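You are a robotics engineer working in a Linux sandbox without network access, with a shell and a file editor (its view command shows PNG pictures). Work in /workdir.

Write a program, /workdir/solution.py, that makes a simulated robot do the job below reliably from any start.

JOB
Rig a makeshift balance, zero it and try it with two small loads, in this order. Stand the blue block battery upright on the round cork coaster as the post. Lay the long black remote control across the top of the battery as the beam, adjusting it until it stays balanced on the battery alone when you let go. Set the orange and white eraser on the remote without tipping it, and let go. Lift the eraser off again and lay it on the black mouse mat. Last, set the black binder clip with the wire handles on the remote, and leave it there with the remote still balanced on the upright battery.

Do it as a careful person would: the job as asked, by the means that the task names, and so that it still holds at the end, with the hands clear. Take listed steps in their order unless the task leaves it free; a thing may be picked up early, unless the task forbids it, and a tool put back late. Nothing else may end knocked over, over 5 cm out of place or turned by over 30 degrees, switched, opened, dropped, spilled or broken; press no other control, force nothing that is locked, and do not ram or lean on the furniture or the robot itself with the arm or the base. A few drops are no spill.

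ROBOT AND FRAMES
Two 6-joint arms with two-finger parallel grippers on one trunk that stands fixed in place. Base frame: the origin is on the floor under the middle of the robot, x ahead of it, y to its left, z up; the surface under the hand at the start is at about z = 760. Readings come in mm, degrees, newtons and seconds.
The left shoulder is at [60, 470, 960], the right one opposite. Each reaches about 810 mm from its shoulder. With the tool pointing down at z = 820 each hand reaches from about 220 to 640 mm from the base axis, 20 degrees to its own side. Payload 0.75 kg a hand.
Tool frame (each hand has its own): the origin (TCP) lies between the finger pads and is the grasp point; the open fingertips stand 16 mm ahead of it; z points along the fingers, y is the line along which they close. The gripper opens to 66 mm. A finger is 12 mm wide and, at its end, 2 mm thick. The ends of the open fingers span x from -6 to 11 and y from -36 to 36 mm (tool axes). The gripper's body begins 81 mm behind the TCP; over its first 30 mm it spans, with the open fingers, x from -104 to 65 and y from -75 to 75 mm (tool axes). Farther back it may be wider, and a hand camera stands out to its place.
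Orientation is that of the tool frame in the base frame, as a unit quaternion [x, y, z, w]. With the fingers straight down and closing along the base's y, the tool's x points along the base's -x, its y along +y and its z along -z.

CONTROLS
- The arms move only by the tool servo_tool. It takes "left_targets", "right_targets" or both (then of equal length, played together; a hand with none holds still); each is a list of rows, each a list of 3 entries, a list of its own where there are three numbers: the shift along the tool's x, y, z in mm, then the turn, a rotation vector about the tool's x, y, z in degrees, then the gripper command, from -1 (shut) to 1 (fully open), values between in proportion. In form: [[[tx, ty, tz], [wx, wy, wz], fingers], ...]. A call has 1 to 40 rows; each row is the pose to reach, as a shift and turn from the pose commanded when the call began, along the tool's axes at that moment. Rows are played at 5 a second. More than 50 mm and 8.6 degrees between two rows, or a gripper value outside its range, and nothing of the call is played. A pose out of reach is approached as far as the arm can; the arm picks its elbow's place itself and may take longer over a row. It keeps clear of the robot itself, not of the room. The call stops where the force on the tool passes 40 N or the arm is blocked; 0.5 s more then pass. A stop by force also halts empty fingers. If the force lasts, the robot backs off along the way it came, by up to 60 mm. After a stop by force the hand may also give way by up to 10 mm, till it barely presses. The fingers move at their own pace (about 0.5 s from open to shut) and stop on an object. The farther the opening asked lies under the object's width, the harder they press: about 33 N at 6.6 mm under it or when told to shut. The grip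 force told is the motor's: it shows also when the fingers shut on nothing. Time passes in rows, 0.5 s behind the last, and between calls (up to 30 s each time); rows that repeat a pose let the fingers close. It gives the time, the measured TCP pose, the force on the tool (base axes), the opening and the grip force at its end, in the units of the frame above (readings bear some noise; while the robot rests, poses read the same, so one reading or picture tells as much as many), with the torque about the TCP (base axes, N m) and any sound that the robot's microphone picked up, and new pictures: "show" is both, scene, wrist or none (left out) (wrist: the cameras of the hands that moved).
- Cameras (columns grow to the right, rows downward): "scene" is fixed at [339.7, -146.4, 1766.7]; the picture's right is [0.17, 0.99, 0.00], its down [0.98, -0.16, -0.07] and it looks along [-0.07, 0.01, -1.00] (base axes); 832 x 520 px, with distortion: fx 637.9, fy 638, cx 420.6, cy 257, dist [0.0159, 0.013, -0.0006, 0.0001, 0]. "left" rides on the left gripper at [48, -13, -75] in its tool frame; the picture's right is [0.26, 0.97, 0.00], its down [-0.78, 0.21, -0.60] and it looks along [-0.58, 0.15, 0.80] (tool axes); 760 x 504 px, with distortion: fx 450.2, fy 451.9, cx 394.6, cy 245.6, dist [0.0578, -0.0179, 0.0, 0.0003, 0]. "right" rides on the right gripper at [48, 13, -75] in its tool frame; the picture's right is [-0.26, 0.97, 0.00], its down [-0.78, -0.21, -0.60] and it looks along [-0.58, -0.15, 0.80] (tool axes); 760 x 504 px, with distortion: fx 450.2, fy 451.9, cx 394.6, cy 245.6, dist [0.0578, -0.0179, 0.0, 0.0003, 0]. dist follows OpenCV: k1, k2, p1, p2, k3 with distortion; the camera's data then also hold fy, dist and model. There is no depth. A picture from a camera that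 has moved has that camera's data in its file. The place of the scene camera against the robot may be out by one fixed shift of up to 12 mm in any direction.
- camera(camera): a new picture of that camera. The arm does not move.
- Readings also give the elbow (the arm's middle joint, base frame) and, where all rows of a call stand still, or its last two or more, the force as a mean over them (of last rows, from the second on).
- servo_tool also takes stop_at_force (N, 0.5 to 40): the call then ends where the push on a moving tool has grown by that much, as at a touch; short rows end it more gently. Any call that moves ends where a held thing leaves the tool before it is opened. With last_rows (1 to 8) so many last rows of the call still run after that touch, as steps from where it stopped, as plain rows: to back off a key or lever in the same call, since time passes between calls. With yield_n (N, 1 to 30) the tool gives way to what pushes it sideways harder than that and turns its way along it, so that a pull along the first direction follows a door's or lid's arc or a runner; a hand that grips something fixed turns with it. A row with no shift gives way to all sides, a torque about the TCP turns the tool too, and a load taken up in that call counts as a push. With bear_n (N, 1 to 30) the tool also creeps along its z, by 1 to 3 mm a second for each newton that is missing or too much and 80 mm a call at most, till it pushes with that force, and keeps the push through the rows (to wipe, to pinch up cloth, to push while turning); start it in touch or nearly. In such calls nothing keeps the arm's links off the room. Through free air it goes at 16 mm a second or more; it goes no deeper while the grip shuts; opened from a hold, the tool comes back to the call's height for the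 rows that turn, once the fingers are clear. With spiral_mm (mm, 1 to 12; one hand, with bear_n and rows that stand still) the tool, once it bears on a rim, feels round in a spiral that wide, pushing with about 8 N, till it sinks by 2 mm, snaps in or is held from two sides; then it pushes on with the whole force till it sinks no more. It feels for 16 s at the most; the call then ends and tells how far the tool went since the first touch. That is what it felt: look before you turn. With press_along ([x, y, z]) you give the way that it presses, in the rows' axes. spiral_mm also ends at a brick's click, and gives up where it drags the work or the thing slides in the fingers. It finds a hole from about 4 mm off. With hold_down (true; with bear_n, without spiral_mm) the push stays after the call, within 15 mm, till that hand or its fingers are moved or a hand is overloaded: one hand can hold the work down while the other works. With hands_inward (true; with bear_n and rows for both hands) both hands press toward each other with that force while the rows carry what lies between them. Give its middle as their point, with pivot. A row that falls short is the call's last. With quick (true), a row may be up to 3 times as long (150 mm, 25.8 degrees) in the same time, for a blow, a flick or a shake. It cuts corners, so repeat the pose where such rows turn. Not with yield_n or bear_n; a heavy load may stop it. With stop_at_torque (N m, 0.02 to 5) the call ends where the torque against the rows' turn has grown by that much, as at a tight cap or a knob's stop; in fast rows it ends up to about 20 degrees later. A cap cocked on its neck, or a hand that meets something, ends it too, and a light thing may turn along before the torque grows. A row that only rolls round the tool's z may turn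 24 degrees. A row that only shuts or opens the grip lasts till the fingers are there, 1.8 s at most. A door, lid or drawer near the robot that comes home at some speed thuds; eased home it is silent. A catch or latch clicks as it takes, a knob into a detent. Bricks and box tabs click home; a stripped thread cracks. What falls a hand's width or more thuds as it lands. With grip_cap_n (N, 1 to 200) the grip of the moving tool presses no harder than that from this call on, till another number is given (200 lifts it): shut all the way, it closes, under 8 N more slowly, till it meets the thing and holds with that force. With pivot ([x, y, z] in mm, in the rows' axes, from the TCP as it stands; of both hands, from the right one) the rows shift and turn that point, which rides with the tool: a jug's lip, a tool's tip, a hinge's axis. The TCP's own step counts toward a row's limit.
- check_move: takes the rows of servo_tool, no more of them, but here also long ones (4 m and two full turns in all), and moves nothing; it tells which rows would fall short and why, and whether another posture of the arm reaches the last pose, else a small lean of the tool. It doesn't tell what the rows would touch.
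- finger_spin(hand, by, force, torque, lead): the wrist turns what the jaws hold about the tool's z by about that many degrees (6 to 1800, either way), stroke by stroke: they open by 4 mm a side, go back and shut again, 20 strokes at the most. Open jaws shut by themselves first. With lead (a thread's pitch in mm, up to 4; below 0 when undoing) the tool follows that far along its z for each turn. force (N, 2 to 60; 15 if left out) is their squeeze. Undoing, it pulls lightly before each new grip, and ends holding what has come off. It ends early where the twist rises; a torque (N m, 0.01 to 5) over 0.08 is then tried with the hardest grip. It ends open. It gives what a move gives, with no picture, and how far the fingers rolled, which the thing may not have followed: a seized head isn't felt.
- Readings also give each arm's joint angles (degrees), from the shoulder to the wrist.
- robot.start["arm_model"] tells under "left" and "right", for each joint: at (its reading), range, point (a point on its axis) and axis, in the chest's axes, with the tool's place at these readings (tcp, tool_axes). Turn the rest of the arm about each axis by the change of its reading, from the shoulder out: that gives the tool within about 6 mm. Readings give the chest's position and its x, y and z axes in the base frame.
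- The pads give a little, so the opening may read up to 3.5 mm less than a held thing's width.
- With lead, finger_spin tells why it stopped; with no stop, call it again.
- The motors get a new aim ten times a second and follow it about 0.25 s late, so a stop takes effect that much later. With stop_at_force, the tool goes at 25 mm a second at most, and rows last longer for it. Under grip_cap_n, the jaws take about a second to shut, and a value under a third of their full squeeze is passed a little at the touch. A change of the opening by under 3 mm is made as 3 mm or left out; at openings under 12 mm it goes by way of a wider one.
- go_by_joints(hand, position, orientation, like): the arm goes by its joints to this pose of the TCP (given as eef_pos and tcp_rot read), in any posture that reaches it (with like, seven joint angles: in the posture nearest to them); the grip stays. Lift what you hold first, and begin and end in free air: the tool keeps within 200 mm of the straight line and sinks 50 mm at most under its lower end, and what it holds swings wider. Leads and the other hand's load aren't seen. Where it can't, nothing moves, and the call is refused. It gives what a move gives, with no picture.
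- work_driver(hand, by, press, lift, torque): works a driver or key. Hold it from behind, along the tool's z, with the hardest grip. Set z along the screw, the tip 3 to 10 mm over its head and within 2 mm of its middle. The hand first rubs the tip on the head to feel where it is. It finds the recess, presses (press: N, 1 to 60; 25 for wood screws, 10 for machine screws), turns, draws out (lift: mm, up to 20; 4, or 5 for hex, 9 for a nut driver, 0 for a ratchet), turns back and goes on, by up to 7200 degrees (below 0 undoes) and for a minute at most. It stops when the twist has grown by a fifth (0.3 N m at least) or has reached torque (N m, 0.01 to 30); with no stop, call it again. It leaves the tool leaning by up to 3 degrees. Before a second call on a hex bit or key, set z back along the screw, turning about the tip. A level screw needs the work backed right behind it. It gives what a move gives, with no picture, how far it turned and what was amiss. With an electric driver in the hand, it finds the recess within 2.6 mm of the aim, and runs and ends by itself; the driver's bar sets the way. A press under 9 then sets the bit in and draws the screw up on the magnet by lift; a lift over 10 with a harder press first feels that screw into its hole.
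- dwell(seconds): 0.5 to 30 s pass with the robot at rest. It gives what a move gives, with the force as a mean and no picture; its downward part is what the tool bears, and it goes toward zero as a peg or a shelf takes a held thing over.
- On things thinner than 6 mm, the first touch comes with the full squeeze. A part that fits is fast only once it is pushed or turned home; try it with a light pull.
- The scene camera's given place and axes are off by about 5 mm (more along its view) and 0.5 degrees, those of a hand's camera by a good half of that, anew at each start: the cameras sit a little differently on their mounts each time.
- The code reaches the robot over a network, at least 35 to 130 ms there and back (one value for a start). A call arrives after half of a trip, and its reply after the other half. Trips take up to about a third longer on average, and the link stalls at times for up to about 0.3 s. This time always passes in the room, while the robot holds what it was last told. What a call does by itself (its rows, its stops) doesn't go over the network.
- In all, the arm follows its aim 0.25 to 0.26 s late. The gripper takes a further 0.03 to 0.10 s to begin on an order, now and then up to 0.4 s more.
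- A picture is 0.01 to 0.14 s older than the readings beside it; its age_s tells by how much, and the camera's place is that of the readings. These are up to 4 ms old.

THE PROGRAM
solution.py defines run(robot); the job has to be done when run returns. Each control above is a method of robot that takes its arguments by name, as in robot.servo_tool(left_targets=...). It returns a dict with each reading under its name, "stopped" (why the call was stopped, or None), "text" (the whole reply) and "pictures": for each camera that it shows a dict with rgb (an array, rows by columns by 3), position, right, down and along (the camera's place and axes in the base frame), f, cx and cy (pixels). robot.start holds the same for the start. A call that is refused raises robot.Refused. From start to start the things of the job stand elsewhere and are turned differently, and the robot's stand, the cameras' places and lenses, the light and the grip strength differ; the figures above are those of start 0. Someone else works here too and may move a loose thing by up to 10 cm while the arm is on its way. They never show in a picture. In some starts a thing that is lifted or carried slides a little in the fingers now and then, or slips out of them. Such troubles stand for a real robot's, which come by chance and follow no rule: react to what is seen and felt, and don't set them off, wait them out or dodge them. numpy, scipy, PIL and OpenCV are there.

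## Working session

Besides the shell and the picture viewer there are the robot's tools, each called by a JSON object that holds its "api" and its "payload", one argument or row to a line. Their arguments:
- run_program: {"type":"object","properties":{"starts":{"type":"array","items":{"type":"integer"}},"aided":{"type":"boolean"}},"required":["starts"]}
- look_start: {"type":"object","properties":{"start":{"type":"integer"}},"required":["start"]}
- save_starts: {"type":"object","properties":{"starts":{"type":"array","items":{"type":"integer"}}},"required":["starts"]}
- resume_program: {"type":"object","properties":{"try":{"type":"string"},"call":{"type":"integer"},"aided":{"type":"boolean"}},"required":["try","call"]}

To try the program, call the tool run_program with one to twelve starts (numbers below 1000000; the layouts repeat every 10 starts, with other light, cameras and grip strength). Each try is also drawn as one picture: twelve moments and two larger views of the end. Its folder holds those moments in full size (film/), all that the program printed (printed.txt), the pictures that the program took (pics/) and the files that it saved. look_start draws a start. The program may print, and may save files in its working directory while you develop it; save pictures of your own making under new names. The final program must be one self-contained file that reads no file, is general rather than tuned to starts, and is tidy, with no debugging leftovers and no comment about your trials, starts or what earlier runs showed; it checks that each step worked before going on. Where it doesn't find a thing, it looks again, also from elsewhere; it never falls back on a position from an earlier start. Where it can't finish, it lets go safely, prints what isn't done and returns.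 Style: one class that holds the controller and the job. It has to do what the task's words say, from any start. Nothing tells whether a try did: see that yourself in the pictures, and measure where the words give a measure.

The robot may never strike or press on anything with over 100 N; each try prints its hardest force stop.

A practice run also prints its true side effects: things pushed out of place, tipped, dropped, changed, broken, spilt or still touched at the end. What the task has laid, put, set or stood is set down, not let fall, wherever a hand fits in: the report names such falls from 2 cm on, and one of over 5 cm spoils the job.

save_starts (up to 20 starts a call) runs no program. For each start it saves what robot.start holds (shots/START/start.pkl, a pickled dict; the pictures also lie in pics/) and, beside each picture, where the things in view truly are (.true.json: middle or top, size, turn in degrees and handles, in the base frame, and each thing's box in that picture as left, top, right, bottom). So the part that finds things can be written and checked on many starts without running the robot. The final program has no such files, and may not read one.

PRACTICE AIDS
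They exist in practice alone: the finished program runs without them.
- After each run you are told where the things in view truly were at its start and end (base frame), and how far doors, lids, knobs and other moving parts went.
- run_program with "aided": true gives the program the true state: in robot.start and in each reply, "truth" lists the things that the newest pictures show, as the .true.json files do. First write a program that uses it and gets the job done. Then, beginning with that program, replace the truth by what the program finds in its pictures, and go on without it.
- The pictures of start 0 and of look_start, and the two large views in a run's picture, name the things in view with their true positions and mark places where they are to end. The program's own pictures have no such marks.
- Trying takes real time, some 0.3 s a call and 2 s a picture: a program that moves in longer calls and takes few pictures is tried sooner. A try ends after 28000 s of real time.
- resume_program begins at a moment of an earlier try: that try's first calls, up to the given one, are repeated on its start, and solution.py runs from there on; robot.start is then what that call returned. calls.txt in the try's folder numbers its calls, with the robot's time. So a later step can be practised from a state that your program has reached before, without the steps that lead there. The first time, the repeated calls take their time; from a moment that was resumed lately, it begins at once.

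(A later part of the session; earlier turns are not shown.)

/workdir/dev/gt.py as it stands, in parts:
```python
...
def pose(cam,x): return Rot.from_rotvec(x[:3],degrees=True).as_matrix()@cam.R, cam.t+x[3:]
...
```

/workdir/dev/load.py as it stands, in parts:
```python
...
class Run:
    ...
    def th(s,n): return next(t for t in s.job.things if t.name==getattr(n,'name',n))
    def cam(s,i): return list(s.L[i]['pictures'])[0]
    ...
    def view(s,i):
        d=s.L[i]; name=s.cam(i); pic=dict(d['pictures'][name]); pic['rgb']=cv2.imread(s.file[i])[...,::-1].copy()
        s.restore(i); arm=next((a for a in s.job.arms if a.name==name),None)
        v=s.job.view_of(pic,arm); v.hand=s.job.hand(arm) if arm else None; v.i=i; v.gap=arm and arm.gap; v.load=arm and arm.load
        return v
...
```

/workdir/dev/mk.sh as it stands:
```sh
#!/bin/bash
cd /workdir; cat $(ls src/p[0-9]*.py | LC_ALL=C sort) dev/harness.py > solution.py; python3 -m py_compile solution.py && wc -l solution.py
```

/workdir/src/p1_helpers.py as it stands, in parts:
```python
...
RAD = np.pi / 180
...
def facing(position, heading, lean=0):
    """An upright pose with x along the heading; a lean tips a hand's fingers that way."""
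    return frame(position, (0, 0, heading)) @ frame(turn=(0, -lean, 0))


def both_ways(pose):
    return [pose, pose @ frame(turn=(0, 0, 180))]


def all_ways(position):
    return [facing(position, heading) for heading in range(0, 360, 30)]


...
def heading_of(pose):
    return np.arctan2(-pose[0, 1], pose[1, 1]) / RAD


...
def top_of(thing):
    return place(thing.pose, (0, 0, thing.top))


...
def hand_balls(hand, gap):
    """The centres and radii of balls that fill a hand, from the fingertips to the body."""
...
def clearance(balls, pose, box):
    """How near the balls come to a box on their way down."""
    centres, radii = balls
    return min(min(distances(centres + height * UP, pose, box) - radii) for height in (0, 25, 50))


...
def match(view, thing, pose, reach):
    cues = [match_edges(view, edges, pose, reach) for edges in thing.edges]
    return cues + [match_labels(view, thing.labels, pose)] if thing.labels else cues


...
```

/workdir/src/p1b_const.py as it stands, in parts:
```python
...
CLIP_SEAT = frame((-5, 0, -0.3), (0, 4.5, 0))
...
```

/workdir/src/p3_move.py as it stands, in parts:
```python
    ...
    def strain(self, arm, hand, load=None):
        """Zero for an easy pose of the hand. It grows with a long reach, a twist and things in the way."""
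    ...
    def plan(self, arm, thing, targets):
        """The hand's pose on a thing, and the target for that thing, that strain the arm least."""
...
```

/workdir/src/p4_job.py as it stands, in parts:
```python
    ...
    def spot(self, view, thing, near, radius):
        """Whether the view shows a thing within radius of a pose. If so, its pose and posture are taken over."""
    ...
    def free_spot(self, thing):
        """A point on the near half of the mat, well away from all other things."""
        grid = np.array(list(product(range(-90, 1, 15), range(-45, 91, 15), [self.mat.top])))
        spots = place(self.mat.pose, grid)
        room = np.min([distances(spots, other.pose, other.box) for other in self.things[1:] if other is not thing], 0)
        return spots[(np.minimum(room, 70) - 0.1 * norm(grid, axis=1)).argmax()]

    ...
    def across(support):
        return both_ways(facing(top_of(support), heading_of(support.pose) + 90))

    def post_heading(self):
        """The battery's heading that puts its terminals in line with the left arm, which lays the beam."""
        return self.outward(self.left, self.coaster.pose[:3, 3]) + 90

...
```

```bash
cd /workdir/dev && cat > t_norm.py <<'E'
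from load import *
# spot and plan on the normal views before each plan
for run in sys.argv[1:]:
    R=Run(run); j=R.job
    for l in R.trace.splitlines():
        m=re.match(r' *(\d+) +\d+ plan (\w+)',l)
        if not m: continue
        i=int(m.group(1)); th=next(t for t in j.things if t.name.startswith(m.group(2)))
        k=max(x for x in R.idx if x<=i); v=R.view(k); arm=j.left if th is j.remote else j.right
        old=th.pose; t0=time.time(); o=''
        if v.arm is arm and not (th is j.remote and R.cam(k)=='right'):
            ok=j.spot(v,th,old,110); o='%s %s d %.1f %.1fs'%(ok,th.size,norm((th.pose-old)[:3,3]),time.time()-t0)
        on=th is j.eraser and th.pose[2,3]>800
        T={'battery':both_ways(facing(top_of(j.coaster),j.post_heading())),'remote control':j.across(j.battery),'eraser':all_ways(j.free_spot(j.eraser)) if on else j.across(j.remote),'binder clip':[p@CLIP_SEAT for p in j.across(j.remote)]}[th.name]
        t0=time.time(); g,t=j.plan(arm,th,T)
        balls=hand_balls(th.pose@g,th.size[1]+14)
        print(run[4:],th.name[:6],o,'| lean %.0f head %.0f>%.0f strain %.0f %.0f'%(-np.arcsin(np.clip(-g[2,0],-1,1))/RAD,heading_of(th.pose@g),heading_of(t@g),j.strain(arm,th.pose@g,th),j.strain(arm,t@g,th)),'beam clr %.0f'%clearance(balls,j.remote.pose,j.remote.box),t[:3,3].round(),'%.1fs'%(time.time()-t0))
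E
(timeout 550 python3 t_norm.py 016_start111 016_start112 016_start113 > /tmp/n1.txt 2>&1 &) ; timeout 550 python3 t_norm.py 016_start114 016_start117 016_start118 > /tmp/n2.txt 2>&1; sleep 3; cat /tmp/n1.txt /tmp/n2.txt | cut -c1-200
```

```text
start111 batter True [ 17.70  26.60  45.20] d 12.7 1.1s | lean 15 head 0>38 strain 0 0 beam clr 210 [428.00  -7.00 769.00] 0.1s
start111 remote  | lean 15 head -85>-52 strain 0 0 beam clr 4 [429.00  -6.00 817.00] 0.1s
start111 remote True [ 175.00   45.70   15.70] d 11.1 1.0s | lean 15 head -85>-53 strain 0 0 beam clr 4 [429.00  -7.00 817.00] 0.1s
start111 eraser True [ 62.00  22.30  12.00] d 10.7 1.3s | lean 15 head 90>37 strain 0 0 beam clr 15 [431.00  -6.00 834.00] 0.1s
start111 eraser True [ 62.00  22.30  12.00] d 0.3 2.5s | lean 15 head 37>-0 strain 0 0 beam clr 5 [ 419.00 -119.00  763.00] 0.3s
start111 binder True [ 22.00  32.60  14.50] d 11.8 0.7s | lean 18 head 90>37 strain 0 0 beam clr 81 [427.00  -9.00 834.00] 0.1s
start112 batter True [ 17.70  26.60  45.20] d 8.3 1.1s | lean 15 head 0>39 strain 0 0 beam clr 224 [486.00 -56.00 769.00] 0.1s
start112 remote  | lean 36 head -86>-51 strain 0 0 beam clr 3 [486.00 -56.00 818.00] 0.1s
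start112 remote True [ 175.00   45.70   15.70] d 7.9 1.0s | lean 36 head -85>-50 strain 0 0 beam clr 3 [487.00 -53.00 817.00] 0.1s
start112 eraser True [ 62.00  22.30  12.00] d 9.9 1.3s | lean 15 head 91>39 strain 0 0 beam clr 14 [488.00 -52.00 834.00] 0.1s
start112 eraser True [ 62.00  22.30  12.00] d 0.2 2.6s | lean 15 head 39>-0 strain 0 0 beam clr 5 [ 477.00 -184.00  763.00] 0.4s
start112 binder True [ 22.00  32.60  14.50] d 11.6 0.8s | lean 18 head 91>40 strain 1 0 beam clr 81 [484.00 -56.00 834.00] 0.1s
start113 batter True [ 17.70  26.60  45.20] d 6.0 1.1s | lean 15 head 1>35 strain 0 0 beam clr 189 [433.00 -58.00 769.00] 0.1s
start113 remote  | lean 27 head -77>-55 strain 0 0 beam clr 4 [435.00 -58.00 817.00] 0.1s
start113 remote True [ 175.00   45.70   15.70] d 5.8 1.1s | lean 27 head -76>-54 strain 0 0 beam clr 4 [435.00 -56.00 817.00] 0.1s
start113 eraser True [ 62.00  22.30  12.00] d 7.5 1.4s | lean 15 head 91>36 strain 0 0 beam clr 15 [437.00 -58.00 834.00] 0.1s
start113 eraser True [ 62.00  22.30  12.00] d 0.2 2.6s | lean 15 head 36>-0 strain 0 0 beam clr 5 [ 424.00 -185.00  763.00] 0.3s
start113 binder True [ 22.00  32.60  14.50] d 9.7 0.7s | lean 15 head 91>36 strain 0 0 beam clr 76 [433.00 -60.00 834.00] 0.1s
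start114 batter True [ 17.70  26.60  45.20] d 9.2 1.1s | lean 15 head -0>38 strain 0 0 beam clr 196 [429.00 -10.00 769.00] 0.1s
start114 remote  | lean 15 head -83>-52 strain 0 0 beam clr 4 [430.00 -11.00 817.00] 0.1s
start114 remote True [ 175.00   45.70   15.70] d 10.4 1.0s | lean 15 head -82>-52 strain 0 0 beam clr 4 [431.00 -10.00 817.00] 0.1s
start114 eraser True [ 62.00  22.30  12.00] d 8.9 1.3s | lean 15 head 90>38 strain 0 0 beam clr 15 [432.00  -9.00 834.00] 0.1s
start114 eraser True [ 62.00  22.30  12.00] d 0.9 2.5s | lean 15 head 37>-0 strain 0 0 beam clr 4 [ 419.00 -138.00  763.00] 0.3s
start114 binder True [ 22.00  32.60  14.50] d 7.4 0.7s | lean 15 head 90>38 strain 0 1 beam clr 75 [428.00 -12.00 834.00] 0.1s
start117 batter True [ 17.70  26.60  45.20] d 12.0 1.1s | lean 21 head 0>41 strain 0 0 beam clr 193 [483.00 -12.00 769.00] 0.1s
start117 remote  | lean 24 head -82>-49 strain 0 1 beam clr 4 [483.00 -11.00 817.00] 0.1s
start117 remote True [ 175.00   45.70   15.70] d 11.8 1.0s | lean 24 head -85>-49 strain 0 0 beam clr 4 [483.00  -9.00 818.00] 0.1s
start117 eraser True [ 62.00  22.30  12.00] d 9.6 1.3s | lean 21 head 90>41 strain 0 0 beam clr 15 [484.00 -10.00 835.00] 0.1s
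start117 eraser True [ 62.00  22.30  12.00] d 0.6 2.6s | lean 24 head 41>-0 strain 0 0 beam clr 4 [ 472.00 -138.00  763.00] 0.3s
start117 binder True [ 22.00  32.60  14.50] d 7.3 0.7s | lean 24 head 90>41 strain 45 0 beam clr 89 [480.00 -13.00 834.00] 0.1s
start118 batter True [ 17.70  26.60  45.20] d 12.9 1.1s | lean 21 head 1>41 strain 0 0 beam clr 190 [479.00  -6.00 769.00] 0.1s
start118 remote  | lean 24 head -78>-48 strain 0 0 beam clr 4 [479.00  -5.00 817.00] 0.1s
start118 remote True [ 175.00   45.70   15.70] d 12.1 1.1s | lean 24 head -79>-49 strain 0 0 beam clr 4 [479.00  -3.00 818.00] 0.1s
start118 eraser True [ 62.00  22.30  12.00] d 12.4 1.4s | lean 24 head 91>42 strain 0 0 beam clr 18 [481.00  -3.00 835.00] 0.1s
start118 eraser True [ 62.00  22.30  12.00] d 0.2 2.8s | lean 24 head 41>-0 strain 0 0 beam clr 5 [ 470.00 -133.00  763.00] 0.3s
start118 binder True [ 22.00  32.60  14.50] d 14.1 0.7s | lean 24 head 91>42 strain 30 16 beam clr 91 [478.00  -6.00 834.00] 0.1s
```

```bash
cd /workdir && dev/mk.sh
```

```text
1258 solution.py
```

{"api": "run_program", "payload": {
  "starts": [111,112,113,114],
  "aided": true
}}

```text
start 111: the program ran to its end; ended at 1994 s after 967 calls; force stops 0; side effects: block battery tipped; picture: runs/019_start111/film.png
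truly, at the start (base frame, mm): block battery middle [410.0, -130.0, 787.0], turned -90.0 degrees; coaster middle [430.0, -10.0, 766.0], turned -90.0 degrees; remote control middle [274.0, 205.0, 769.0], turned 5.0 degrees; eraser middle [330.0, 0.0, 769.0], turned -90.0 degrees; mouse mat middle [421.0, -93.0, 761.0], turned -91.0 degrees; binder clip middle [330.0, -110.0, 771.0], turned 0.0 degrees; computer glass door middle [549.0, -281.0, 996.0], turned to 0.0 degrees (shut 0.0, open 48.0); back thumb button middle [489.0, -157.0, 784.0], slid to -0.0 (shut 0.0, open 1.0); forward thumb button middle [488.0, -141.0, 784.0], slid to -0.0 (shut 0.0, open 1.0); left mouse button middle [502.0, -119.0, 789.0], slid to -0.0 (shut 0.0, open 1.0); number pad dot key middle [360.0, 116.0, 785.0], slid to -0.0 (shut 0.0, open 4.0); number pad enter key middle [370.0, 97.0, 786.0], slid to -0.0 (shut 0.0, open 4.0); number pad three key middle [379.0, 116.0, 786.0], slid to -0.0 (shut 0.0, open 4.0); number pad zero key middle [360.0, 145.0, 785.0], slid to -0.0 (shut 0.0, open 4.0); number pad two key middle [379.0, 135.0, 786.0], slid to -0.0 (shut 0.0, open 4.0); number pad six key middle [398.0, 116.0, 787.0], slid to -0.0 (shut 0.0, open 4.0)
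truly, at the end (base frame, mm): block battery middle [387.0, -162.0, 772.0], turned -125.0 degrees; coaster middle [437.0, -5.0, 766.0], turned -90.0 degrees; remote control middle [274.0, 205.0, 769.0], turned 5.0 degrees; eraser middle [337.0, 5.0, 769.0], turned -90.0 degrees; mouse mat middle [429.0, -87.0, 761.0], turned -91.0 degrees; binder clip middle [337.0, -105.0, 771.0], turned 0.0 degrees; second alt key middle [358.0, 314.0, 785.0], slid to -0.0 (shut 0.0, open 4.0); fn key middle [358.0, 290.0, 785.0], slid to -0.0 (shut 0.0, open 4.0); menu key middle [359.0, 266.0, 785.0], slid to -0.0 (shut 0.0, open 4.0); dot key middle [377.0, 312.0, 786.0], slid to -0.0 (shut 0.0, open 4.0); slash key middle [377.0, 292.0, 786.0], slid to -0.0 (shut 0.0, open 4.0); second ctrl key middle [359.0, 242.0, 785.0], slid to -0.0 (shut 0.0, open 4.0); comma key middle [377.0, 331.0, 786.0], slid to -0.0 (shut 0.0, open 4.0); second shift key middle [378.0, 257.0, 786.0], slid to -0.0 (shut 0.0, open 4.0); m key middle [377.0, 350.0, 786.0], slid to -0.0 (shut 0.0, open 4.0); space key middle [358.0, 385.0, 785.0], slid to -0.0 (shut 0.0, open 4.0)
truly, parts that move: computer glass door turns from 0 (shut) to 48 (open) degrees: 0 at the start, 0 to 0 on the way, 0 at the end; back thumb button slides from 0 (shut) to 1 (open) mm: -0 at the start, -0 to -0 on the way, -0 at the end; forward thumb button slides from 0 (shut) to 1 (open) mm: -0 at the start, -0 to -0 on the way, -0 at the end; left mouse button slides from 0 (shut) to 1 (open) mm: -0 at the start, -0 to -0 on the way, -0 at the end; number pad dot key slides from 0 (shut) to 4 (open) mm: -0 at the start, -0 to -0 on the way, -0 at the end; number pad enter key slides from 0 (shut) to 4 (open) mm: -0 at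 the start, -0 to -0 on the way, -0 at the end; number pad three key slides from 0 (shut) to 4 (open) mm: -0 at the start, -0 to -0 on the way, -0 at the end; number pad zero key slides from 0 (shut) to 4 (open) mm: -0 at the start, -0 to -0 on the way, -0 at the end
key 375.9
Setback: injected drop
Setback: the right arm cannot reach that pose
Setback: the right arm cannot reach that pose
Setback: the right arm cannot reach that pose
Setback: the right arm cannot reach that pose
Setback: the right arm cannot reach that pose
Setback: something holds the right hand up
Setback: something holds the right hand up
Setback: something holds the right hand up
Setback: the right arm cannot reach that pose
Setback: something holds the right hand up
Setback: something holds the right hand up
Setback: something holds the right hand up
Setback: something holds the right hand up
Setback: something holds the right hand up
Setback: something holds the right hand up
Setback: something holds the right hand up
Setback: something holds the right hand up
Setback: something holds the right hand up
Setback: something holds the right hand up
Setback: something holds the right hand up
Not done: stand the battery on the coaster; balance the remote on the battery; set the eraser on the remote; lay the eraser on the mouse mat; set the binder clip on the remote.
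calls 968 pictures 135 real 1684 s events 14

start 112: the program ran to its end; ended at 901 s after 429 calls; force stops 0; side effects: none; picture: runs/019_start112/film.png
truly, at the start (base frame, mm): block battery middle [460.0, -180.0, 787.0], turned -90.0 degrees; coaster middle [480.0, -60.0, 766.0], turned -90.0 degrees; remote control middle [323.0, 170.0, 769.0], turned -175.0 degrees; eraser middle [380.0, -50.0, 769.0], turned -90.0 degrees; mouse mat middle [471.0, -143.0, 761.0], turned -91.0 degrees; binder clip middle [380.0, -160.0, 771.0], turned 0.0 degrees; computer glass door middle [599.0, -331.0, 996.0], turned to 0.0 degrees (shut 0.0, open 48.0); back thumb button middle [539.0, -207.0, 784.0], slid to -0.0 (shut 0.0, open 1.0); forward thumb button middle [538.0, -191.0, 784.0], slid to -0.0 (shut 0.0, open 1.0); left mouse button middle [552.0, -169.0, 789.0], slid to -0.0 (shut 0.0, open 1.0); scroll wheel middle [567.0, -168.0, 786.0], turned to -0.0 degrees (shut 0.0, open 360.0); number pad dot key middle [410.0, 66.0, 785.0], slid to -0.0 (shut 0.0, open 4.0); computer mouse middle [570.0, -200.0, 783.0], turned 0.0 degrees; number pad zero key middle [410.0, 95.0, 785.0], slid to -0.0 (shut 0.0, open 4.0); number pad enter key middle [420.0, 47.0, 786.0], slid to -0.0 (shut 0.0, open 4.0); number pad three key middle [429.0, 66.0, 786.0], slid to -0.0 (shut 0.0, open 4.0)
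truly, at the end (base frame, mm): block battery middle [482.0, -57.0, 793.0], turned 130.0 degrees; coaster middle [480.0, -60.0, 766.0], turned -90.0 degrees; remote control middle [482.0, -57.0, 826.0], turned -140.0 degrees; eraser middle [472.0, -190.0, 769.0], turned 180.0 degrees; mouse mat middle [472.0, -142.0, 761.0], turned -91.0 degrees; binder clip middle [491.0, -49.0, 841.0], turned -50.0 degrees; space key middle [408.0, 335.0, 785.0], slid to -0.0 (shut 0.0, open 4.0); second alt key middle [408.0, 264.0, 785.0], slid to -0.0 (shut 0.0, open 4.0); fn key middle [408.0, 240.0, 785.0], slid to -0.0 (shut 0.0, open 4.0); m key middle [427.0, 300.0, 786.0], slid to -0.0 (shut 0.0, open 4.0); n key middle [427.0, 319.0, 786.0], slid to -0.0 (shut 0.0, open 4.0); comma key middle [427.0, 281.0, 786.0], slid to -0.0 (shut 0.0, open 4.0); b key middle [427.0, 338.0, 786.0], slid to -0.0 (shut 0.0, open 4.0); dot key middle [427.0, 261.0, 786.0], slid to -0.0 (shut 0.0, open 4.0); v key middle [426.0, 357.0, 786.0], slid to -0.0 (shut 0.0, open 4.0); menu key middle [409.0, 216.0, 785.0], slid to -0.0 (shut 0.0, open 4.0)
truly, parts that move: computer glass door turns from 0 (shut) to 48 (open) degrees: 0 at the start, 0 to 0 on the way, 0 at the end; back thumb button slides from 0 (shut) to 1 (open) mm: -0 at the start, -0 to -0 on the way, -0 at the end; forward thumb button slides from 0 (shut) to 1 (open) mm: -0 at the start, -0 to -0 on the way, -0 at the end; left mouse button slides from 0 (shut) to 1 (open) mm: -0 at the start, -0 to -0 on the way, -0 at the end; scroll wheel turns from 0 (shut) to 360 (open) degrees: -0 at the start, -0 to -0 on the way, -0 at the end; number pad dot key slides from 0 (shut) to 4 (open) mm: -0 at the start, -0 to -0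 on the way, -0 at the end; number pad zero key slides from 0 (shut) to 4 (open) mm: -0 at the start, -0 to -0 on the way, -0 at the end; number pad enter key slides from 0 (shut) to 4 (open) mm: -0 at the start, -0 to -0 on the way, -0 at the end
key 418.1
Setback: injected drop
Setback: the battery is not where it was
Setback: the battery is not where it was
Setback: the battery is not where it was
The job is done.
calls 430 pictures 91 real 827 s events 8

start 113: the program ran to its end; ended at 747 s after 347 calls; force stops 0; side effects: none; picture: runs/019_start113/film.png
truly, at the start (base frame, mm): block battery middle [410.0, -180.0, 787.0], turned -90.0 degrees; coaster middle [430.0, -60.0, 766.0], turned -90.0 degrees; remote control middle [283.0, 124.0, 769.0], turned 13.0 degrees; eraser middle [330.0, -50.0, 769.0], turned -90.0 degrees; mouse mat middle [422.0, -143.0, 761.0], turned -91.0 degrees; binder clip middle [330.0, -160.0, 771.0], turned 0.0 degrees; computer glass door middle [549.0, -331.0, 996.0], turned to 0.0 degrees (shut 0.0, open 48.0); number pad dot key middle [360.0, 66.0, 785.0], slid to -0.0 (shut 0.0, open 4.0); number pad zero key middle [360.0, 95.0, 785.0], slid to -0.0 (shut 0.0, open 4.0); number pad two key middle [379.0, 85.0, 786.0], slid to -0.0 (shut 0.0, open 4.0); number pad three key middle [379.0, 66.0, 786.0], slid to -0.0 (shut 0.0, open 4.0); number pad enter key middle [370.0, 47.0, 786.0], slid to -0.0 (shut 0.0, open 4.0); number pad one key middle [379.0, 104.0, 786.0], slid to -0.0 (shut 0.0, open 4.0); number pad five key middle [398.0, 86.0, 787.0], slid to -0.0 (shut 0.0, open 4.0); number pad six key middle [398.0, 67.0, 787.0], slid to -0.0 (shut 0.0, open 4.0); number pad four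 key middle [398.0, 105.0, 787.0], slid to -0.0 (shut 0.0, open 4.0)
truly, at the end (base frame, mm): block battery middle [432.0, -61.0, 793.0], turned -56.0 degrees; coaster middle [430.0, -61.0, 766.0], turned -90.0 degrees; remote control middle [432.0, -61.0, 826.0], turned 33.0 degrees; eraser middle [421.0, -186.0, 769.0], turned 179.0 degrees; mouse mat middle [421.0, -143.0, 761.0], turned -91.0 degrees; binder clip middle [442.0, -55.0, 841.0], turned -57.0 degrees; space key middle [357.0, 335.0, 785.0], slid to -0.0 (shut 0.0, open 4.0); second alt key middle [358.0, 264.0, 785.0], slid to -0.0 (shut 0.0, open 4.0); m key middle [377.0, 300.0, 786.0], slid to -0.0 (shut 0.0, open 4.0); n key middle [377.0, 319.0, 786.0], slid to -0.0 (shut 0.0, open 4.0); comma key middle [377.0, 281.0, 786.0], slid to -0.0 (shut 0.0, open 4.0); b key middle [376.0, 338.0, 786.0], slid to -0.0 (shut 0.0, open 4.0); fn key middle [358.0, 240.0, 785.0], slid to -0.0 (shut 0.0, open 4.0); dot key middle [377.0, 262.0, 786.0], slid to -0.0 (shut 0.0, open 4.0); v key middle [376.0, 357.0, 786.0], slid to -0.0 (shut 0.0, open 4.0); j key middle [396.0, 309.0, 787.0], slid to -0.0 (shut 0.0, open 4.0)
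truly, parts that move: computer glass door turns from 0 (shut) to 48 (open) degrees: 0 at the start, 0 to 0 on the way, 0 at the end; number pad dot key slides from 0 (shut) to 4 (open) mm: -0 at the start, -0 to -0 on the way, -0 at the end; number pad zero key slides from 0 (shut) to 4 (open) mm: -0 at the start, -0 to -0 on the way, -0 at the end; number pad two key slides from 0 (shut) to 4 (open) mm: -0 at the start, -0 to -0 on the way, -0 at the end; number pad three key slides from 0 (shut) to 4 (open) mm: -0 at the start, -0 to -0 on the way, -0 at the end; number pad enter key slides from 0 (shut) to 4 (open) mm: -0 at the start, -0 to 3.8 on the way, -0 at the end; number pad one key slides from 0 (shut) to 4 (open) mm: -0 at the start, -0 to -0 on the way, -0 at the end; number pad five key slides from 0 (shut) to 4 (open) mm: -0 at the start, -0 to -0 on the way, -0 at the end
key 382.6
Setback: injected drop
Setback: the eraser is not where it was
The job is done.
calls 348 pictures 76 real 705 s events 4

start 114: the program ran to its end; ended at 2168 s after 924 calls; force stops 0; side effects: none; picture: runs/019_start114/film.png
truly, at the start (base frame, mm): block battery middle [410.0, -130.0, 787.0], turned -90.0 degrees; coaster middle [430.0, -10.0, 766.0], turned -90.0 degrees; remote control middle [279.0, 190.0, 769.0], turned -172.0 degrees; eraser middle [330.0, 0.0, 769.0], turned -90.0 degrees; mouse mat middle [421.0, -93.0, 761.0], turned -91.0 degrees; binder clip middle [330.0, -110.0, 771.0], turned 0.0 degrees; number pad enter key middle [370.0, 97.0, 786.0], slid to -0.0 (shut 0.0, open 4.0); number pad dot key middle [360.0, 116.0, 785.0], slid to -0.0 (shut 0.0, open 4.0); number pad three key middle [379.0, 116.0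, 786.0], slid to -0.0 (shut 0.0, open 4.0); number pad six key middle [398.0, 116.0, 787.0], slid to -0.0 (shut 0.0, open 4.0); number pad plus key middle [408.0, 97.0, 788.0], slid to -0.0 (shut 0.0, open 4.0); number pad two key middle [379.0, 135.0, 786.0], slid to -0.0 (shut 0.0, open 4.0); number pad zero key middle [360.0, 145.0, 785.0], slid to -0.0 (shut 0.0, open 4.0); number pad five key middle [398.0, 135.0, 787.0], slid to -0.0 (shut 0.0, open 4.0); number pad nine key middle [417.0, 117.0, 788.0], slid to -0.0 (shut 0.0, open 4.0); number pad one key middle [379.0, 154.0, 786.0], slid to -0.0 (shut 0.0, open 4.0)
truly, at the end (base frame, mm): block battery middle [410.0, -130.0, 787.0], turned -90.0 degrees; coaster middle [430.0, -10.0, 766.0], turned -90.0 degrees; remote control middle [279.0, 190.0, 769.0], turned -172.0 degrees; eraser middle [330.0, 0.0, 769.0], turned -90.0 degrees; mouse mat middle [421.0, -93.0, 761.0], turned -91.0 degrees; binder clip middle [330.0, -110.0, 771.0], turned 0.0 degrees; second alt key middle [358.0, 314.0, 785.0], slid to -0.0 (shut 0.0, open 4.0); fn key middle [358.0, 290.0, 785.0], slid to -0.0 (shut 0.0, open 4.0); menu key middle [359.0, 266.0, 785.0], slid to -0.0 (shut 0.0, open 4.0); dot key middle [377.0, 312.0, 786.0], slid to -0.0 (shut 0.0, open 4.0); slash key middle [377.0, 292.0, 786.0], slid to -0.0 (shut 0.0, open 4.0); comma key middle [377.0, 331.0, 786.0], slid to -0.0 (shut 0.0, open 4.0); second ctrl key middle [359.0, 242.0, 785.0], slid to -0.0 (shut 0.0, open 4.0); m key middle [377.0, 350.0, 786.0], slid to -0.0 (shut 0.0, open 4.0); space key middle [358.0, 385.0, 785.0], slid to -0.0 (shut 0.0, open 4.0); second shift key middle [378.0, 257.0, 786.0], slid to -0.0 (shut 0.0, open 4.0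)
truly, parts that move: number pad enter key slides from 0 (shut) to 4 (open) mm: -0 at the start, -0 to -0 on the way, -0 at the end; number pad dot key slides from 0 (shut) to 4 (open) mm: -0 at the start, -0 to -0 on the way, -0 at the end; number pad three key slides from 0 (shut) to 4 (open) mm: -0 at the start, -0 to -0 on the way, -0 at the end; number pad six key slides from 0 (shut) to 4 (open) mm: -0 at the start, -0 to -0 on the way, -0 at the end; number pad plus key slides from 0 (shut) to 4 (open) mm: -0 at the start, -0 to -0 on the way, -0 at the end; number pad two key slides from 0 (shut) to 4 (open) mm: -0 at the start, -0 to -0 on the way, -0 at the end; number pad zero key slides from 0 (shut) to 4 (open) mm: -0 at the start, -0 to -0 on the way, -0 at the end; number pad five key slides from 0 (shut) to 4 (open) mm: -0 at the start, -0 to -0 on the way, -0 at the end
key 296.3
Setback: the right arm fell short
Setback: the right arm fell short
Setback: the right arm fell short
Setback: the right arm fell short
Setback: the right arm fell short
Setback: the right arm fell short
Setback: the right arm fell short
Setback: the right arm fell short
Setback: the right arm fell short
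Setback: the right arm fell short
Setback: the right arm fell short
Setback: the right arm fell short
Setback: the right arm fell short
Setback: the right arm fell short
Setback: the right arm fell short
Setback: the right arm fell short
Setback: the right arm fell short
Setback: the right arm fell short
Setback: the right arm fell short
Setback: the right arm fell short
Setback: the right arm fell short
Setback: the right arm fell short
Not done: look the desk over; stand the battery on the coaster; balance the remote on the battery; set the eraser on the remote; lay the eraser on the mouse mat; set the binder clip on the remote.
calls 925 pictures 309 real 1838 s events 22
```

```bash
cd /workdir && grep -E "EVENT" runs/019_start114/trace.txt | head -4 | cut -c1-300; grep -E "EVENT" runs/016_start114/trace.txt | head; sed -n 1,60p runs/019_start114/calls.txt | cut -c1-200 | tail -25
```

```text
EVENT 43 101s TEXT right hand out of reach, approached as far as the arm can: row 3 (row 3: the arm can't take that pose from this posture; short by 10.0 mm and 1.0 degr
EVENT 86 200s TEXT right hand out of reach, approached as far as the arm can: row 3 (row 3: the arm can't take that pose from this posture; short by 10.0 mm and 1.0 degr
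EVENT 128 301s TEXT right hand out of reach, approached as far as the arm can: row 3 (row 3: the arm can't take that pose from this posture; short by 15.0 mm and 1.0 degr
EVENT 170 400s TEXT right hand out of reach, approached as far as the arm can: row 3 (row 3: the arm can't take that pose from this posture; short by 8.0 mm and 0.0 degre
EVENT 164 346s MOVED remote control [ 1.0  1.0  0.0] tilt 0>4 yaw -142.0>-142.0 at [432.0, -8.0, 826.0]
EVENT 164 346s SLID eraser [ 0.0  0.0 -1.0] tilt 0>4 yaw -90.0>-143.0 at [436.0, -5.0, 840.0]
EVENT 167 350s MOVED remote control [-1.0 -1.0  0.0] tilt 4>0 yaw -142.0>-142.0 at [431.0, -9.0, 826.0]
36 84.8 s camera
37 86.9 s servo_tool
38 90.5 s servo_tool
39 92.2 s servo_tool
40 92.3 s camera
41 94.3 s servo_tool
42 99.1 s servo_tool
43 100.8 s servo_tool
44 102.5 s servo_tool
45 104.7 s servo_tool
46 106.3 s servo_tool
47 110.2 s servo_tool
48 110.3 s camera
49 123.5 s servo_tool
50 123.6 s camera
51 127.6 s servo_tool
52 127.7 s camera
53 131.7 s servo_tool
54 131.9 s camera
55 133.7 s servo_tool
56 137.8 s servo_tool
57 137.9 s camera
58 140.8 s servo_tool
59 142.7 s servo_tool
60 142.8 s camera
```

```bash
cd /workdir && sed -n 1,200p runs/019_start111/trace.txt | cut -c1-200 | sed -n 6,75p
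```

```text
 43    98 frame off [-0.8  3.4 -0.0] 0.01
 43    98 PROGRESS 1
 45   104   spot right coaster 0.86 at [429.2  -6.6 762.6] -1 tilt 0.1 | true-est [ 0.0  0.0  0.4] yaw 1 tilt 0
 48   108   spot right battery 1.00/0.41/0.46 at [ 408.3 -127.6  763.3] -180 tilt 0.1 | true-est [-0.9 -1.0 -0.3] yaw -0 tilt 0
 48   108 plan battery lean 15 heading 0>38 strain 0 0
 52   118   measure right battery 0.98 at [ 407.5 -127.0  763.3] -180 tilt 0.1 | true-est [-1.8 -0.4 -0.3] yaw -0 tilt 0
 57   126   measure right battery 0.90 at [ 407.8 -127.1  762.8] 179 tilt 0.2 | true-est [-1.5 -0.5  0.2] yaw 1 tilt 0
 60   132   load battery gap 25.80 loose 0.81 at [ 408.0 -127.0  777.8] -180 tilt 0.3 | true-est [-1.3 -0.4  0.2] yaw -0 tilt 1
 60   132      tight 0.70
EVENT 62 142s INJECT ('battery', 0.25, 35, 10, 0)
EVENT 63 144s SLID battery [-50.0   0.0 -19.0] tilt 0>90 yaw -91.0>-81.0 at [401.0, -103.0, 772.0]
 64   150 clear hands
 67   162 PROGRESS 1
 69   168   spot right coaster 0.83 at [429.5  -6.7 762.8] -2 tilt 0.1 | true-est [-0.3  0.1  0.2] yaw 2 tilt 0
 72   172   spot right battery 0.39/0.92/0.48 at [401.8 -99.9 762.9] 9 tilt 0.0 | true-est [ -1.5   0.5 -14.9] yaw 0 tilt 90
 72   172 plan battery lean 15 heading 9>-46 strain 0 127
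 76   183   measure right battery 0.92 at [401.4 -99.5 762.9] 9 tilt 0.0 | true-est [ -1.2   0.1 -14.9] yaw 0 tilt 90
 82   193   measure right battery 0.67 at [401.9 -99.5 762.4] 9 tilt 0.1 | true-est [ -1.7   0.2 -14.4] yaw 0 tilt 90
 85   199   load battery gap 25.80 loose 0.78 at [401.5 -99.5 775.7] 9 tilt 0.4 | true-est [ -1.1   0.1 -13.7] yaw -1 tilt 89
 85   199      tight 0.70
 89   215   load battery gap 25.80 loose 0.69 at [ 421.3 -117.7  781.6] -46 tilt 0.2 | true-est [ -1.5  -0.1 -13.6] yaw -0 tilt 90
 89   215      tight 0.71
103   228 touch 12 steps [-0.4  2.6  4.0] > [ 0.1 -0.4 -1.5]
104   228   load battery gap 25.80 loose 0.71 at [ 419.7 -119.4  761.5] -46 tilt 0.5 | true-est [ -2.3   0.3 -13.6] yaw -0 tilt 90
104   228      tight 0.70
109   244   spot right battery 0.38/1.00/0.61 at [ 420.0 -119.8  762.2] 134 tilt 0.0 | true-est [  2.9  -0.3 -14.2] yaw 0 tilt 90
110   244 plan battery lean -33 heading 134>30 strain 124 0
114   258   measure right battery 1.00 at [ 420.6 -120.8  762.6] 134 tilt 0.0 | true-est [  4.0  -0.6 -14.6] yaw -0 tilt 90
118   264   measure right battery 1.00 at [ 421.0 -120.8  762.5] 134 tilt 0.0 | true-est [  4.2  -0.3 -14.5] yaw -0 tilt 90
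121   270   load battery gap 25.80 loose 0.99 at [ 420.5 -121.9  779.2] 134 tilt 0.1 | true-est [  3.9  -0.6 -15.2] yaw -0 tilt 90
121   270      tight 0.99
122   274 clear hands
149   299 touch 25 steps [ 0.6 -1.0 19.5] > [-0.8  5.6  0.5]
154   318 PROGRESS 1
156   324   spot right coaster 0.84 at [429.6  -7.1 762.7] -1 tilt 0.1 | true-est [-0.4  0.5  0.3] yaw 1 tilt 0
158   327   spot right battery 0.43/1.00/0.61 at [ 416.3 -124.5  762.2] 134 tilt 0.0 | true-est [  2.1  -0.6 -14.2] yaw 0 tilt 90
158   327 plan battery lean 15 heading -46>-46 strain 128 127
162   341   measure right battery 0.85 at [ 415.9 -123.8  762.2] 134 tilt 0.1 | true-est [  1.3  -0.4 -14.2] yaw -0 tilt 90
166   348   measure right battery 0.77 at [ 416.4 -124.3  761.9] 134 tilt 0.1 | true-est [  2.0  -0.4 -13.9] yaw -0 tilt 90
169   353   load battery gap 25.80 loose 0.73 at [ 416.1 -125.6  774.9] 134 tilt 0.5 | true-est [  2.0  -0.9 -13.9] yaw 0 tilt 90
169   353      tight 0.62
172   360   load battery gap 25.80 loose 0.72 at [ 420.5 -118.2  784.1] 134 tilt 0.4 | true-est [  2.0  -0.1 -14.1] yaw -0 tilt 90
172   360      tight 0.60
186   374 touch 12 steps [ 0.1  1.8  3.4] > [ 0.5 -0.8 -1.6]
187   374   load battery gap 25.80 loose 0.75 at [ 419.8 -120.0  761.4] 134 tilt 0.8 | true-est [  2.2  -0.1 -13.4] yaw -0 tilt 90
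187   374      tight 0.70
192   390   spot right battery 0.40/0.99/0.59 at [ 419.7 -120.5  762.1] 134 tilt 0.0 | true-est [  2.4  -0.3 -14.1] yaw 0 tilt 90
193   390 plan battery lean -33 heading 134>30 strain 124 0
197   405   measure right battery 1.00 at [ 420.5 -121.0  762.6] 135 tilt 0.0 | true-est [  3.3  -0.1 -14.6] yaw -0 tilt 90
202   414   measure right battery 1.00 at [ 420.9 -121.2  762.7] 135 tilt 0.0 | true-est [  3.8   0.1 -14.7] yaw -1 tilt 90
205   419   load battery gap 25.80 loose 0.93 at [ 420.4 -121.4  779.3] 134 tilt 0.1 | true-est [  3.5  -0.5 -15.3] yaw -0 tilt 90
205   419      tight 0.99
206   423 clear hands
232   447 touch 24 steps [  0.9   0.2  19.4] > [-1.2  6.4  0.5]
237   466 PROGRESS 1
239   472   spot right coaster 0.84 at [431.4  -5.2 762.7] 2 tilt 0.1 | true-est [-0.2 -0.4  0.3] yaw -2 tilt 0
241   475   spot right battery 0.43/1.00/0.61 at [ 417.5 -123.6  762.1] 134 tilt 0.0 | true-est [  2.3  -0.5 -14.2] yaw -0 tilt 90
241   475 plan battery lean 15 heading -46>-46 strain 127 127
245   488   measure right battery 0.85 at [ 417.3 -122.9  762.2] 134 tilt 0.1 | true-est [  1.7  -0.1 -14.2] yaw -0 tilt 90
253   502   measure right battery 0.77 at [ 417.7 -123.3  762.0] 134 tilt 0.1 | true-est [  2.3  -0.2 -14.0] yaw -0 tilt 90
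256   507   load battery gap 25.80 loose 0.70 at [ 416.5 -124.8  773.1] 134 tilt 0.6 | true-est [  2.4  -0.8 -14.1] yaw -0 tilt 90
256   507      tight 0.65
259   515   load battery gap 25.80 loose 0.71 at [ 421.6 -118.6  781.7] 134 tilt 0.1 | true-est [  2.3  -0.4 -14.7] yaw 0 tilt 90
259   515      tight 0.66
274   530 touch 12 steps [-0.2  1.0  4.6] > [-0.3 -0.8 -0.8]
275   530   load battery gap 25.80 loose 0.71 at [ 419.2 -119.4  762.2] 134 tilt 0.4 | true-est [  2.7   0.1 -14.2] yaw -0 tilt 90
275   530      tight 0.72
280   545   spot right battery 0.41/1.00/0.61 at [ 419.1 -120.0  762.1] 134 tilt 0.0 | true-est [  3.0  -0.3 -14.1] yaw -0 tilt 90
281   545 plan battery lean -33 heading 134>30 strain 125 0
285   560   measure right battery 1.00 at [ 419.6 -120.7  762.6] 135 tilt 0.0 | true-est [  3.9  -0.5 -14.6] yaw -1 tilt 90
```

```bash
cd /workdir/dev && cat > t_x.py <<'E'
import pickle,numpy as np,sys
np.set_printoptions(suppress=True,linewidth=190,precision=1)
for run in ('019_start114','016_start114'):
    L=pickle.load(open(f'../runs/{run}/log.pkl','rb'))
    print(run,L[0]['arm_model']['right']['range'])
    for i in range(39,47):
        d=L[i]; kw=d.get('kw',{}); t=kw.get('right_targets') or kw.get('left_targets') or []
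        print(i,d['call'],list(kw),len(t),d.get('right_eef_pos'),d.get('right_joint angles'))
        if i in(43,) and t:
            for r in t[:6]: print('    ',np.array(r[0]),np.array(r[1]))
E
python3 t_x.py; grep "EVENT 43" ../runs/019_start114/trace.txt
```

```text
019_start114 [[-175.0, 175.0], [-104.0, 70.0], [0.0, 0.0], [2.0, 178.0], [-175.0, 175.0], [-105.0, 126.0], [-175.0, 175.0]]
39 servo_tool ['right_targets'] 5 [389.6, -101.2, 887.2] [47.8, 28.7, 0.0, 82.4, 1.0, 63.6, -22.5]
40 camera ['camera'] 0 None None
41 servo_tool ['right_targets'] 5 [388.8, -101.4, 897.1] [47.8, 28.1, 0.0, 81.5, 1.2, 65.4, -22.5]
42 servo_tool ['right_targets'] 21 [269.3, -194.3, 908.4] [53.8, -11.8, 0.0, 146.1, -27.1, 3.8, 30.1]
43 servo_tool ['right_targets'] 7 [266.7, -196.3, 887.1] [53.2, -8.1, 0.0, 147.1, -36.5, 0.9, 38.7]
     [ 1.3 -1.1  0.4] [ 0.2 -0.2  0.4]
     [ 9.4 -0.5  7.7] [-0.   0.6  0.3]
     [27.  -0.6 20.7] [-0.1  2.7  0.1]
     [32.9 -1.9 27.4] [ 0.2  2.9 -0.1]
     [32.9 -1.9 27.4] [ 0.2  2.9 -0.1]
     [32.9 -1.9 27.4] [ 0.2  2.9 -0.1]
44 servo_tool ['left_targets'] 5 [266.5, -196.5, 885.9] [53.2, -8.0, 0.0, 147.1, -37.6, 0.9, 39.9]
45 servo_tool ['right_targets'] 7 [265.1, -198.8, 894.8] [53.2, -10.1, 0.0, 146.4, -7.1, 4.4, 9.4]
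46 servo_tool ['right_targets'] 5 [263.8, -201.3, 899.2] [53.2, -11.4, 0.0, 146.2, -4.8, 6.4, 7.2]
016_start114 [[-175.0, 175.0], [-104.0, 70.0], [0.0, 0.0], [2.0, 178.0], [-175.0, 175.0], [-105.0, 126.0], [-175.0, 175.0]]
39 camera ['camera'] 0 None None
40 servo_tool ['right_targets'] 5 [389.0, -101.8, 894.7] [47.9, 28.0, 0.0, 82.1, 1.0, 64.6, -22.0]
41 servo_tool ['right_targets'] 22 [253.6, -136.3, 909.8] [68.2, -1.1, 0.0, 128.4, -34.5, 29.5, 60.1]
42 camera ['camera'] 0 None None
43 servo_tool ['right_targets'] 18 [173.3, -223.1, 1006.4] [66.3, -15.9, 0.0, 117.2, -1.3, 78.1, 18.0]
     [-5.9 -0.1 -5.3] [-0.2 -1.   0.4]
     [-6.3 -0.4 -8. ] [-0.4 -0.8  0.4]
     [ -4.5  -1.4 -13.3] [-0.6  0.3 -0.1]
     [ -1.7  -3.  -21.9] [-0.9  2.2 -0.8]
     [  2.2  -5.  -33.1] [-1.2  4.7 -1.8]
     [  6.9  -7.4 -46.6] [-1.6  7.7 -3. ]
44 servo_tool ['right_targets'] 24 [363.9, -55.0, 912.0] [54.2, 31.4, 0.0, 72.9, -1.2, 71.0, 4.9]
45 camera ['camera'] 0 None None
46 servo_tool ['right_targets'] 11 [356.2, -146.2, 894.0] [48.7, 19.0, 0.0, 97.0, -3.0, 59.8, 22.9]
EVENT 43 101s TEXT right hand out of reach, approached as far as the arm can: row 3 (row 3: the arm can't take that pose from this posture; short by 10.0 mm and 1.0 degr
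```

```bash
cd /workdir && grep -nE "EVENT|plan|clear" runs/019_start111/trace.txt | cut -c1-170 | sed -n 14,60p; python3 - <<'E'
import pickle,numpy as np
L=pickle.load(open('/workdir/runs/019_start111/log.pkl','rb'))
m=L[0]['arm_model']['right']
for k in m: print(k,np.round(m[k],2).tolist())
E
```

```text
79:293   576 clear hands
84:329   629 plan battery lean 15 heading -46>-46 strain 127 127
95:367   696 plan battery lean -33 heading 134>30 strain 124 0
100:381   731 clear hands
102:EVENT 410 758s MOVED mouse mat [ 4.0  3.0  0.0] tilt 0>0 yaw -91.0>-91.0 at [425.0, -90.0, 761.0]
106:418   784 plan battery lean 15 heading -46>-46 strain 129 127
117:477   884 plan battery lean -33 heading 134>30 strain 124 0
122:532   987 clear hands
124:EVENT 554 1009s MOVED mouse mat [ 3.0  3.0  0.0] tilt 0>0 yaw -91.0>-91.0 at [428.0, -87.0, 761.0]
125:EVENT 554 1009s MOVED coaster [ 5.0  4.0  0.0] tilt 0>0 yaw -90.0>-90.0 at [435.0, -6.0, 766.0]
126:EVENT 554 1009s MOVED eraser [ 5.0  4.0  0.0] tilt 0>0 yaw -90.0>-90.0 at [335.0, 4.0, 769.0]
127:EVENT 554 1009s MOVED binder clip [ 5.0  4.0  0.0] tilt 0>0 yaw 0.0>0.0 at [335.0, -106.0, 771.0]
131:562  1035 plan battery lean 15 heading -46>-46 strain 128 127
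133:573  1062 clear hands
137:582  1088 plan battery lean 15 heading -45>-46 strain 122 127
139:595  1120 clear hands
143:603  1144 plan battery lean 15 heading -45>-46 strain 120 127
145:610  1164 clear hands
149:618  1187 plan battery lean 15 heading -45>-46 strain 121 127
160:716  1373 plan battery lean -33 heading 134>30 strain 123 0
165:771  1478 clear hands
170:806  1529 plan battery lean 15 heading -47>-46 strain 131 127
172:813  1550 clear hands
176:821  1574 plan battery lean 15 heading -46>-46 strain 125 127
178:827  1592 clear hands
179:EVENT 829 1597s MOVED battery [-5.0 -5.0  0.0] tilt 90>90 yaw -136.0>-134.0 at [409.0, -134.0, 772.0]
183:836  1618 plan battery lean 15 heading -45>-46 strain 119 127
185:842  1635 clear hands
189:850  1659 plan battery lean 15 heading -43>-46 strain 112 127
191:856  1676 clear hands
192:EVENT 856 1676s MOVED battery [-3.0 -4.0  0.0] tilt 90>90 yaw -134.0>-133.0 at [406.0, -138.0, 772.0]
196:864  1700 plan battery lean 15 heading -42>-46 strain 104 127
198:870  1717 clear hands
199:EVENT 872 1722s MOVED battery [-4.0 -4.0  0.0] tilt 90>90 yaw -133.0>-131.0 at [402.0, -142.0, 772.0]
203:878  1741 plan battery lean 15 heading -41>-46 strain 98 127
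205:883  1756 clear hands
206:EVENT 885 1762s MOVED battery [-4.0 -5.0  0.0] tilt 90>90 yaw -131.0>-130.0 at [398.0, -147.0, 772.0]
210:891  1780 plan battery lean 15 heading -40>-46 strain 94 127
212:896  1796 clear hands
213:EVENT 898 1801s MOVED battery [-3.0 -5.0  0.0] tilt 90>90 yaw -130.0>-129.0 at [395.0, -152.0, 772.0]
217:904  1820 plan battery lean 15 heading -39>-46 strain 88 127
219:910  1837 clear hands
223:918  1861 plan battery lean 15 heading -38>-46 strain 83 127
225:924  1878 clear hands
226:EVENT 926 1883s MOVED battery [-4.0 -5.0  0.0] tilt 90>90 yaw -129.0>-127.0 at [391.0, -157.0, 772.0]
230:933  1904 plan battery lean 15 heading -37>-46 strain 79 127
232:948  1938 clear hands
at [42.47, 14.39, 0.0, 81.21, -0.1, 85.13, 42.2]
range [[-175.0, 175.0], [-104.0, 70.0], [0.0, 0.0], [2.0, 178.0], [-175.0, 175.0], [-105.0, 126.0], [-175.0, 175.0]]
point [[60.0, -470.0, -48.1], [60.0, -470.0, 0.0], [60.0, -470.0, 0.0], [157.5, -380.7, 275.8], [304.3, -246.3, 256.3], [377.8, -179.1, 246.5], [376.9, -180.1, 141.8]]
axis [[0.0, 0.0, 1.0], [-0.68, 0.74, 0.0], [0.0, 0.0, 0.0], [-0.68, 0.74, 0.0], [0.73, 0.67, -0.1], [-0.68, 0.74, -0.0], [-0.01, -0.01, -1.0]]Traceback (most recent call last):
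  File "<stdin>", line 4, in <module>
    return _wrapfunc(a, 'round', decimals=decimals, out=out)
    return _wrapit(obj, method, *args, **kwds)
    result = getattr(arr, method)(*args, **kwds)
numpy._core._exceptions._UFuncOutputCastingError: Cannot cast ufunc 'multiply' output from dtype('float64') to dtype('bool') with casting rule 'same_kind'
```

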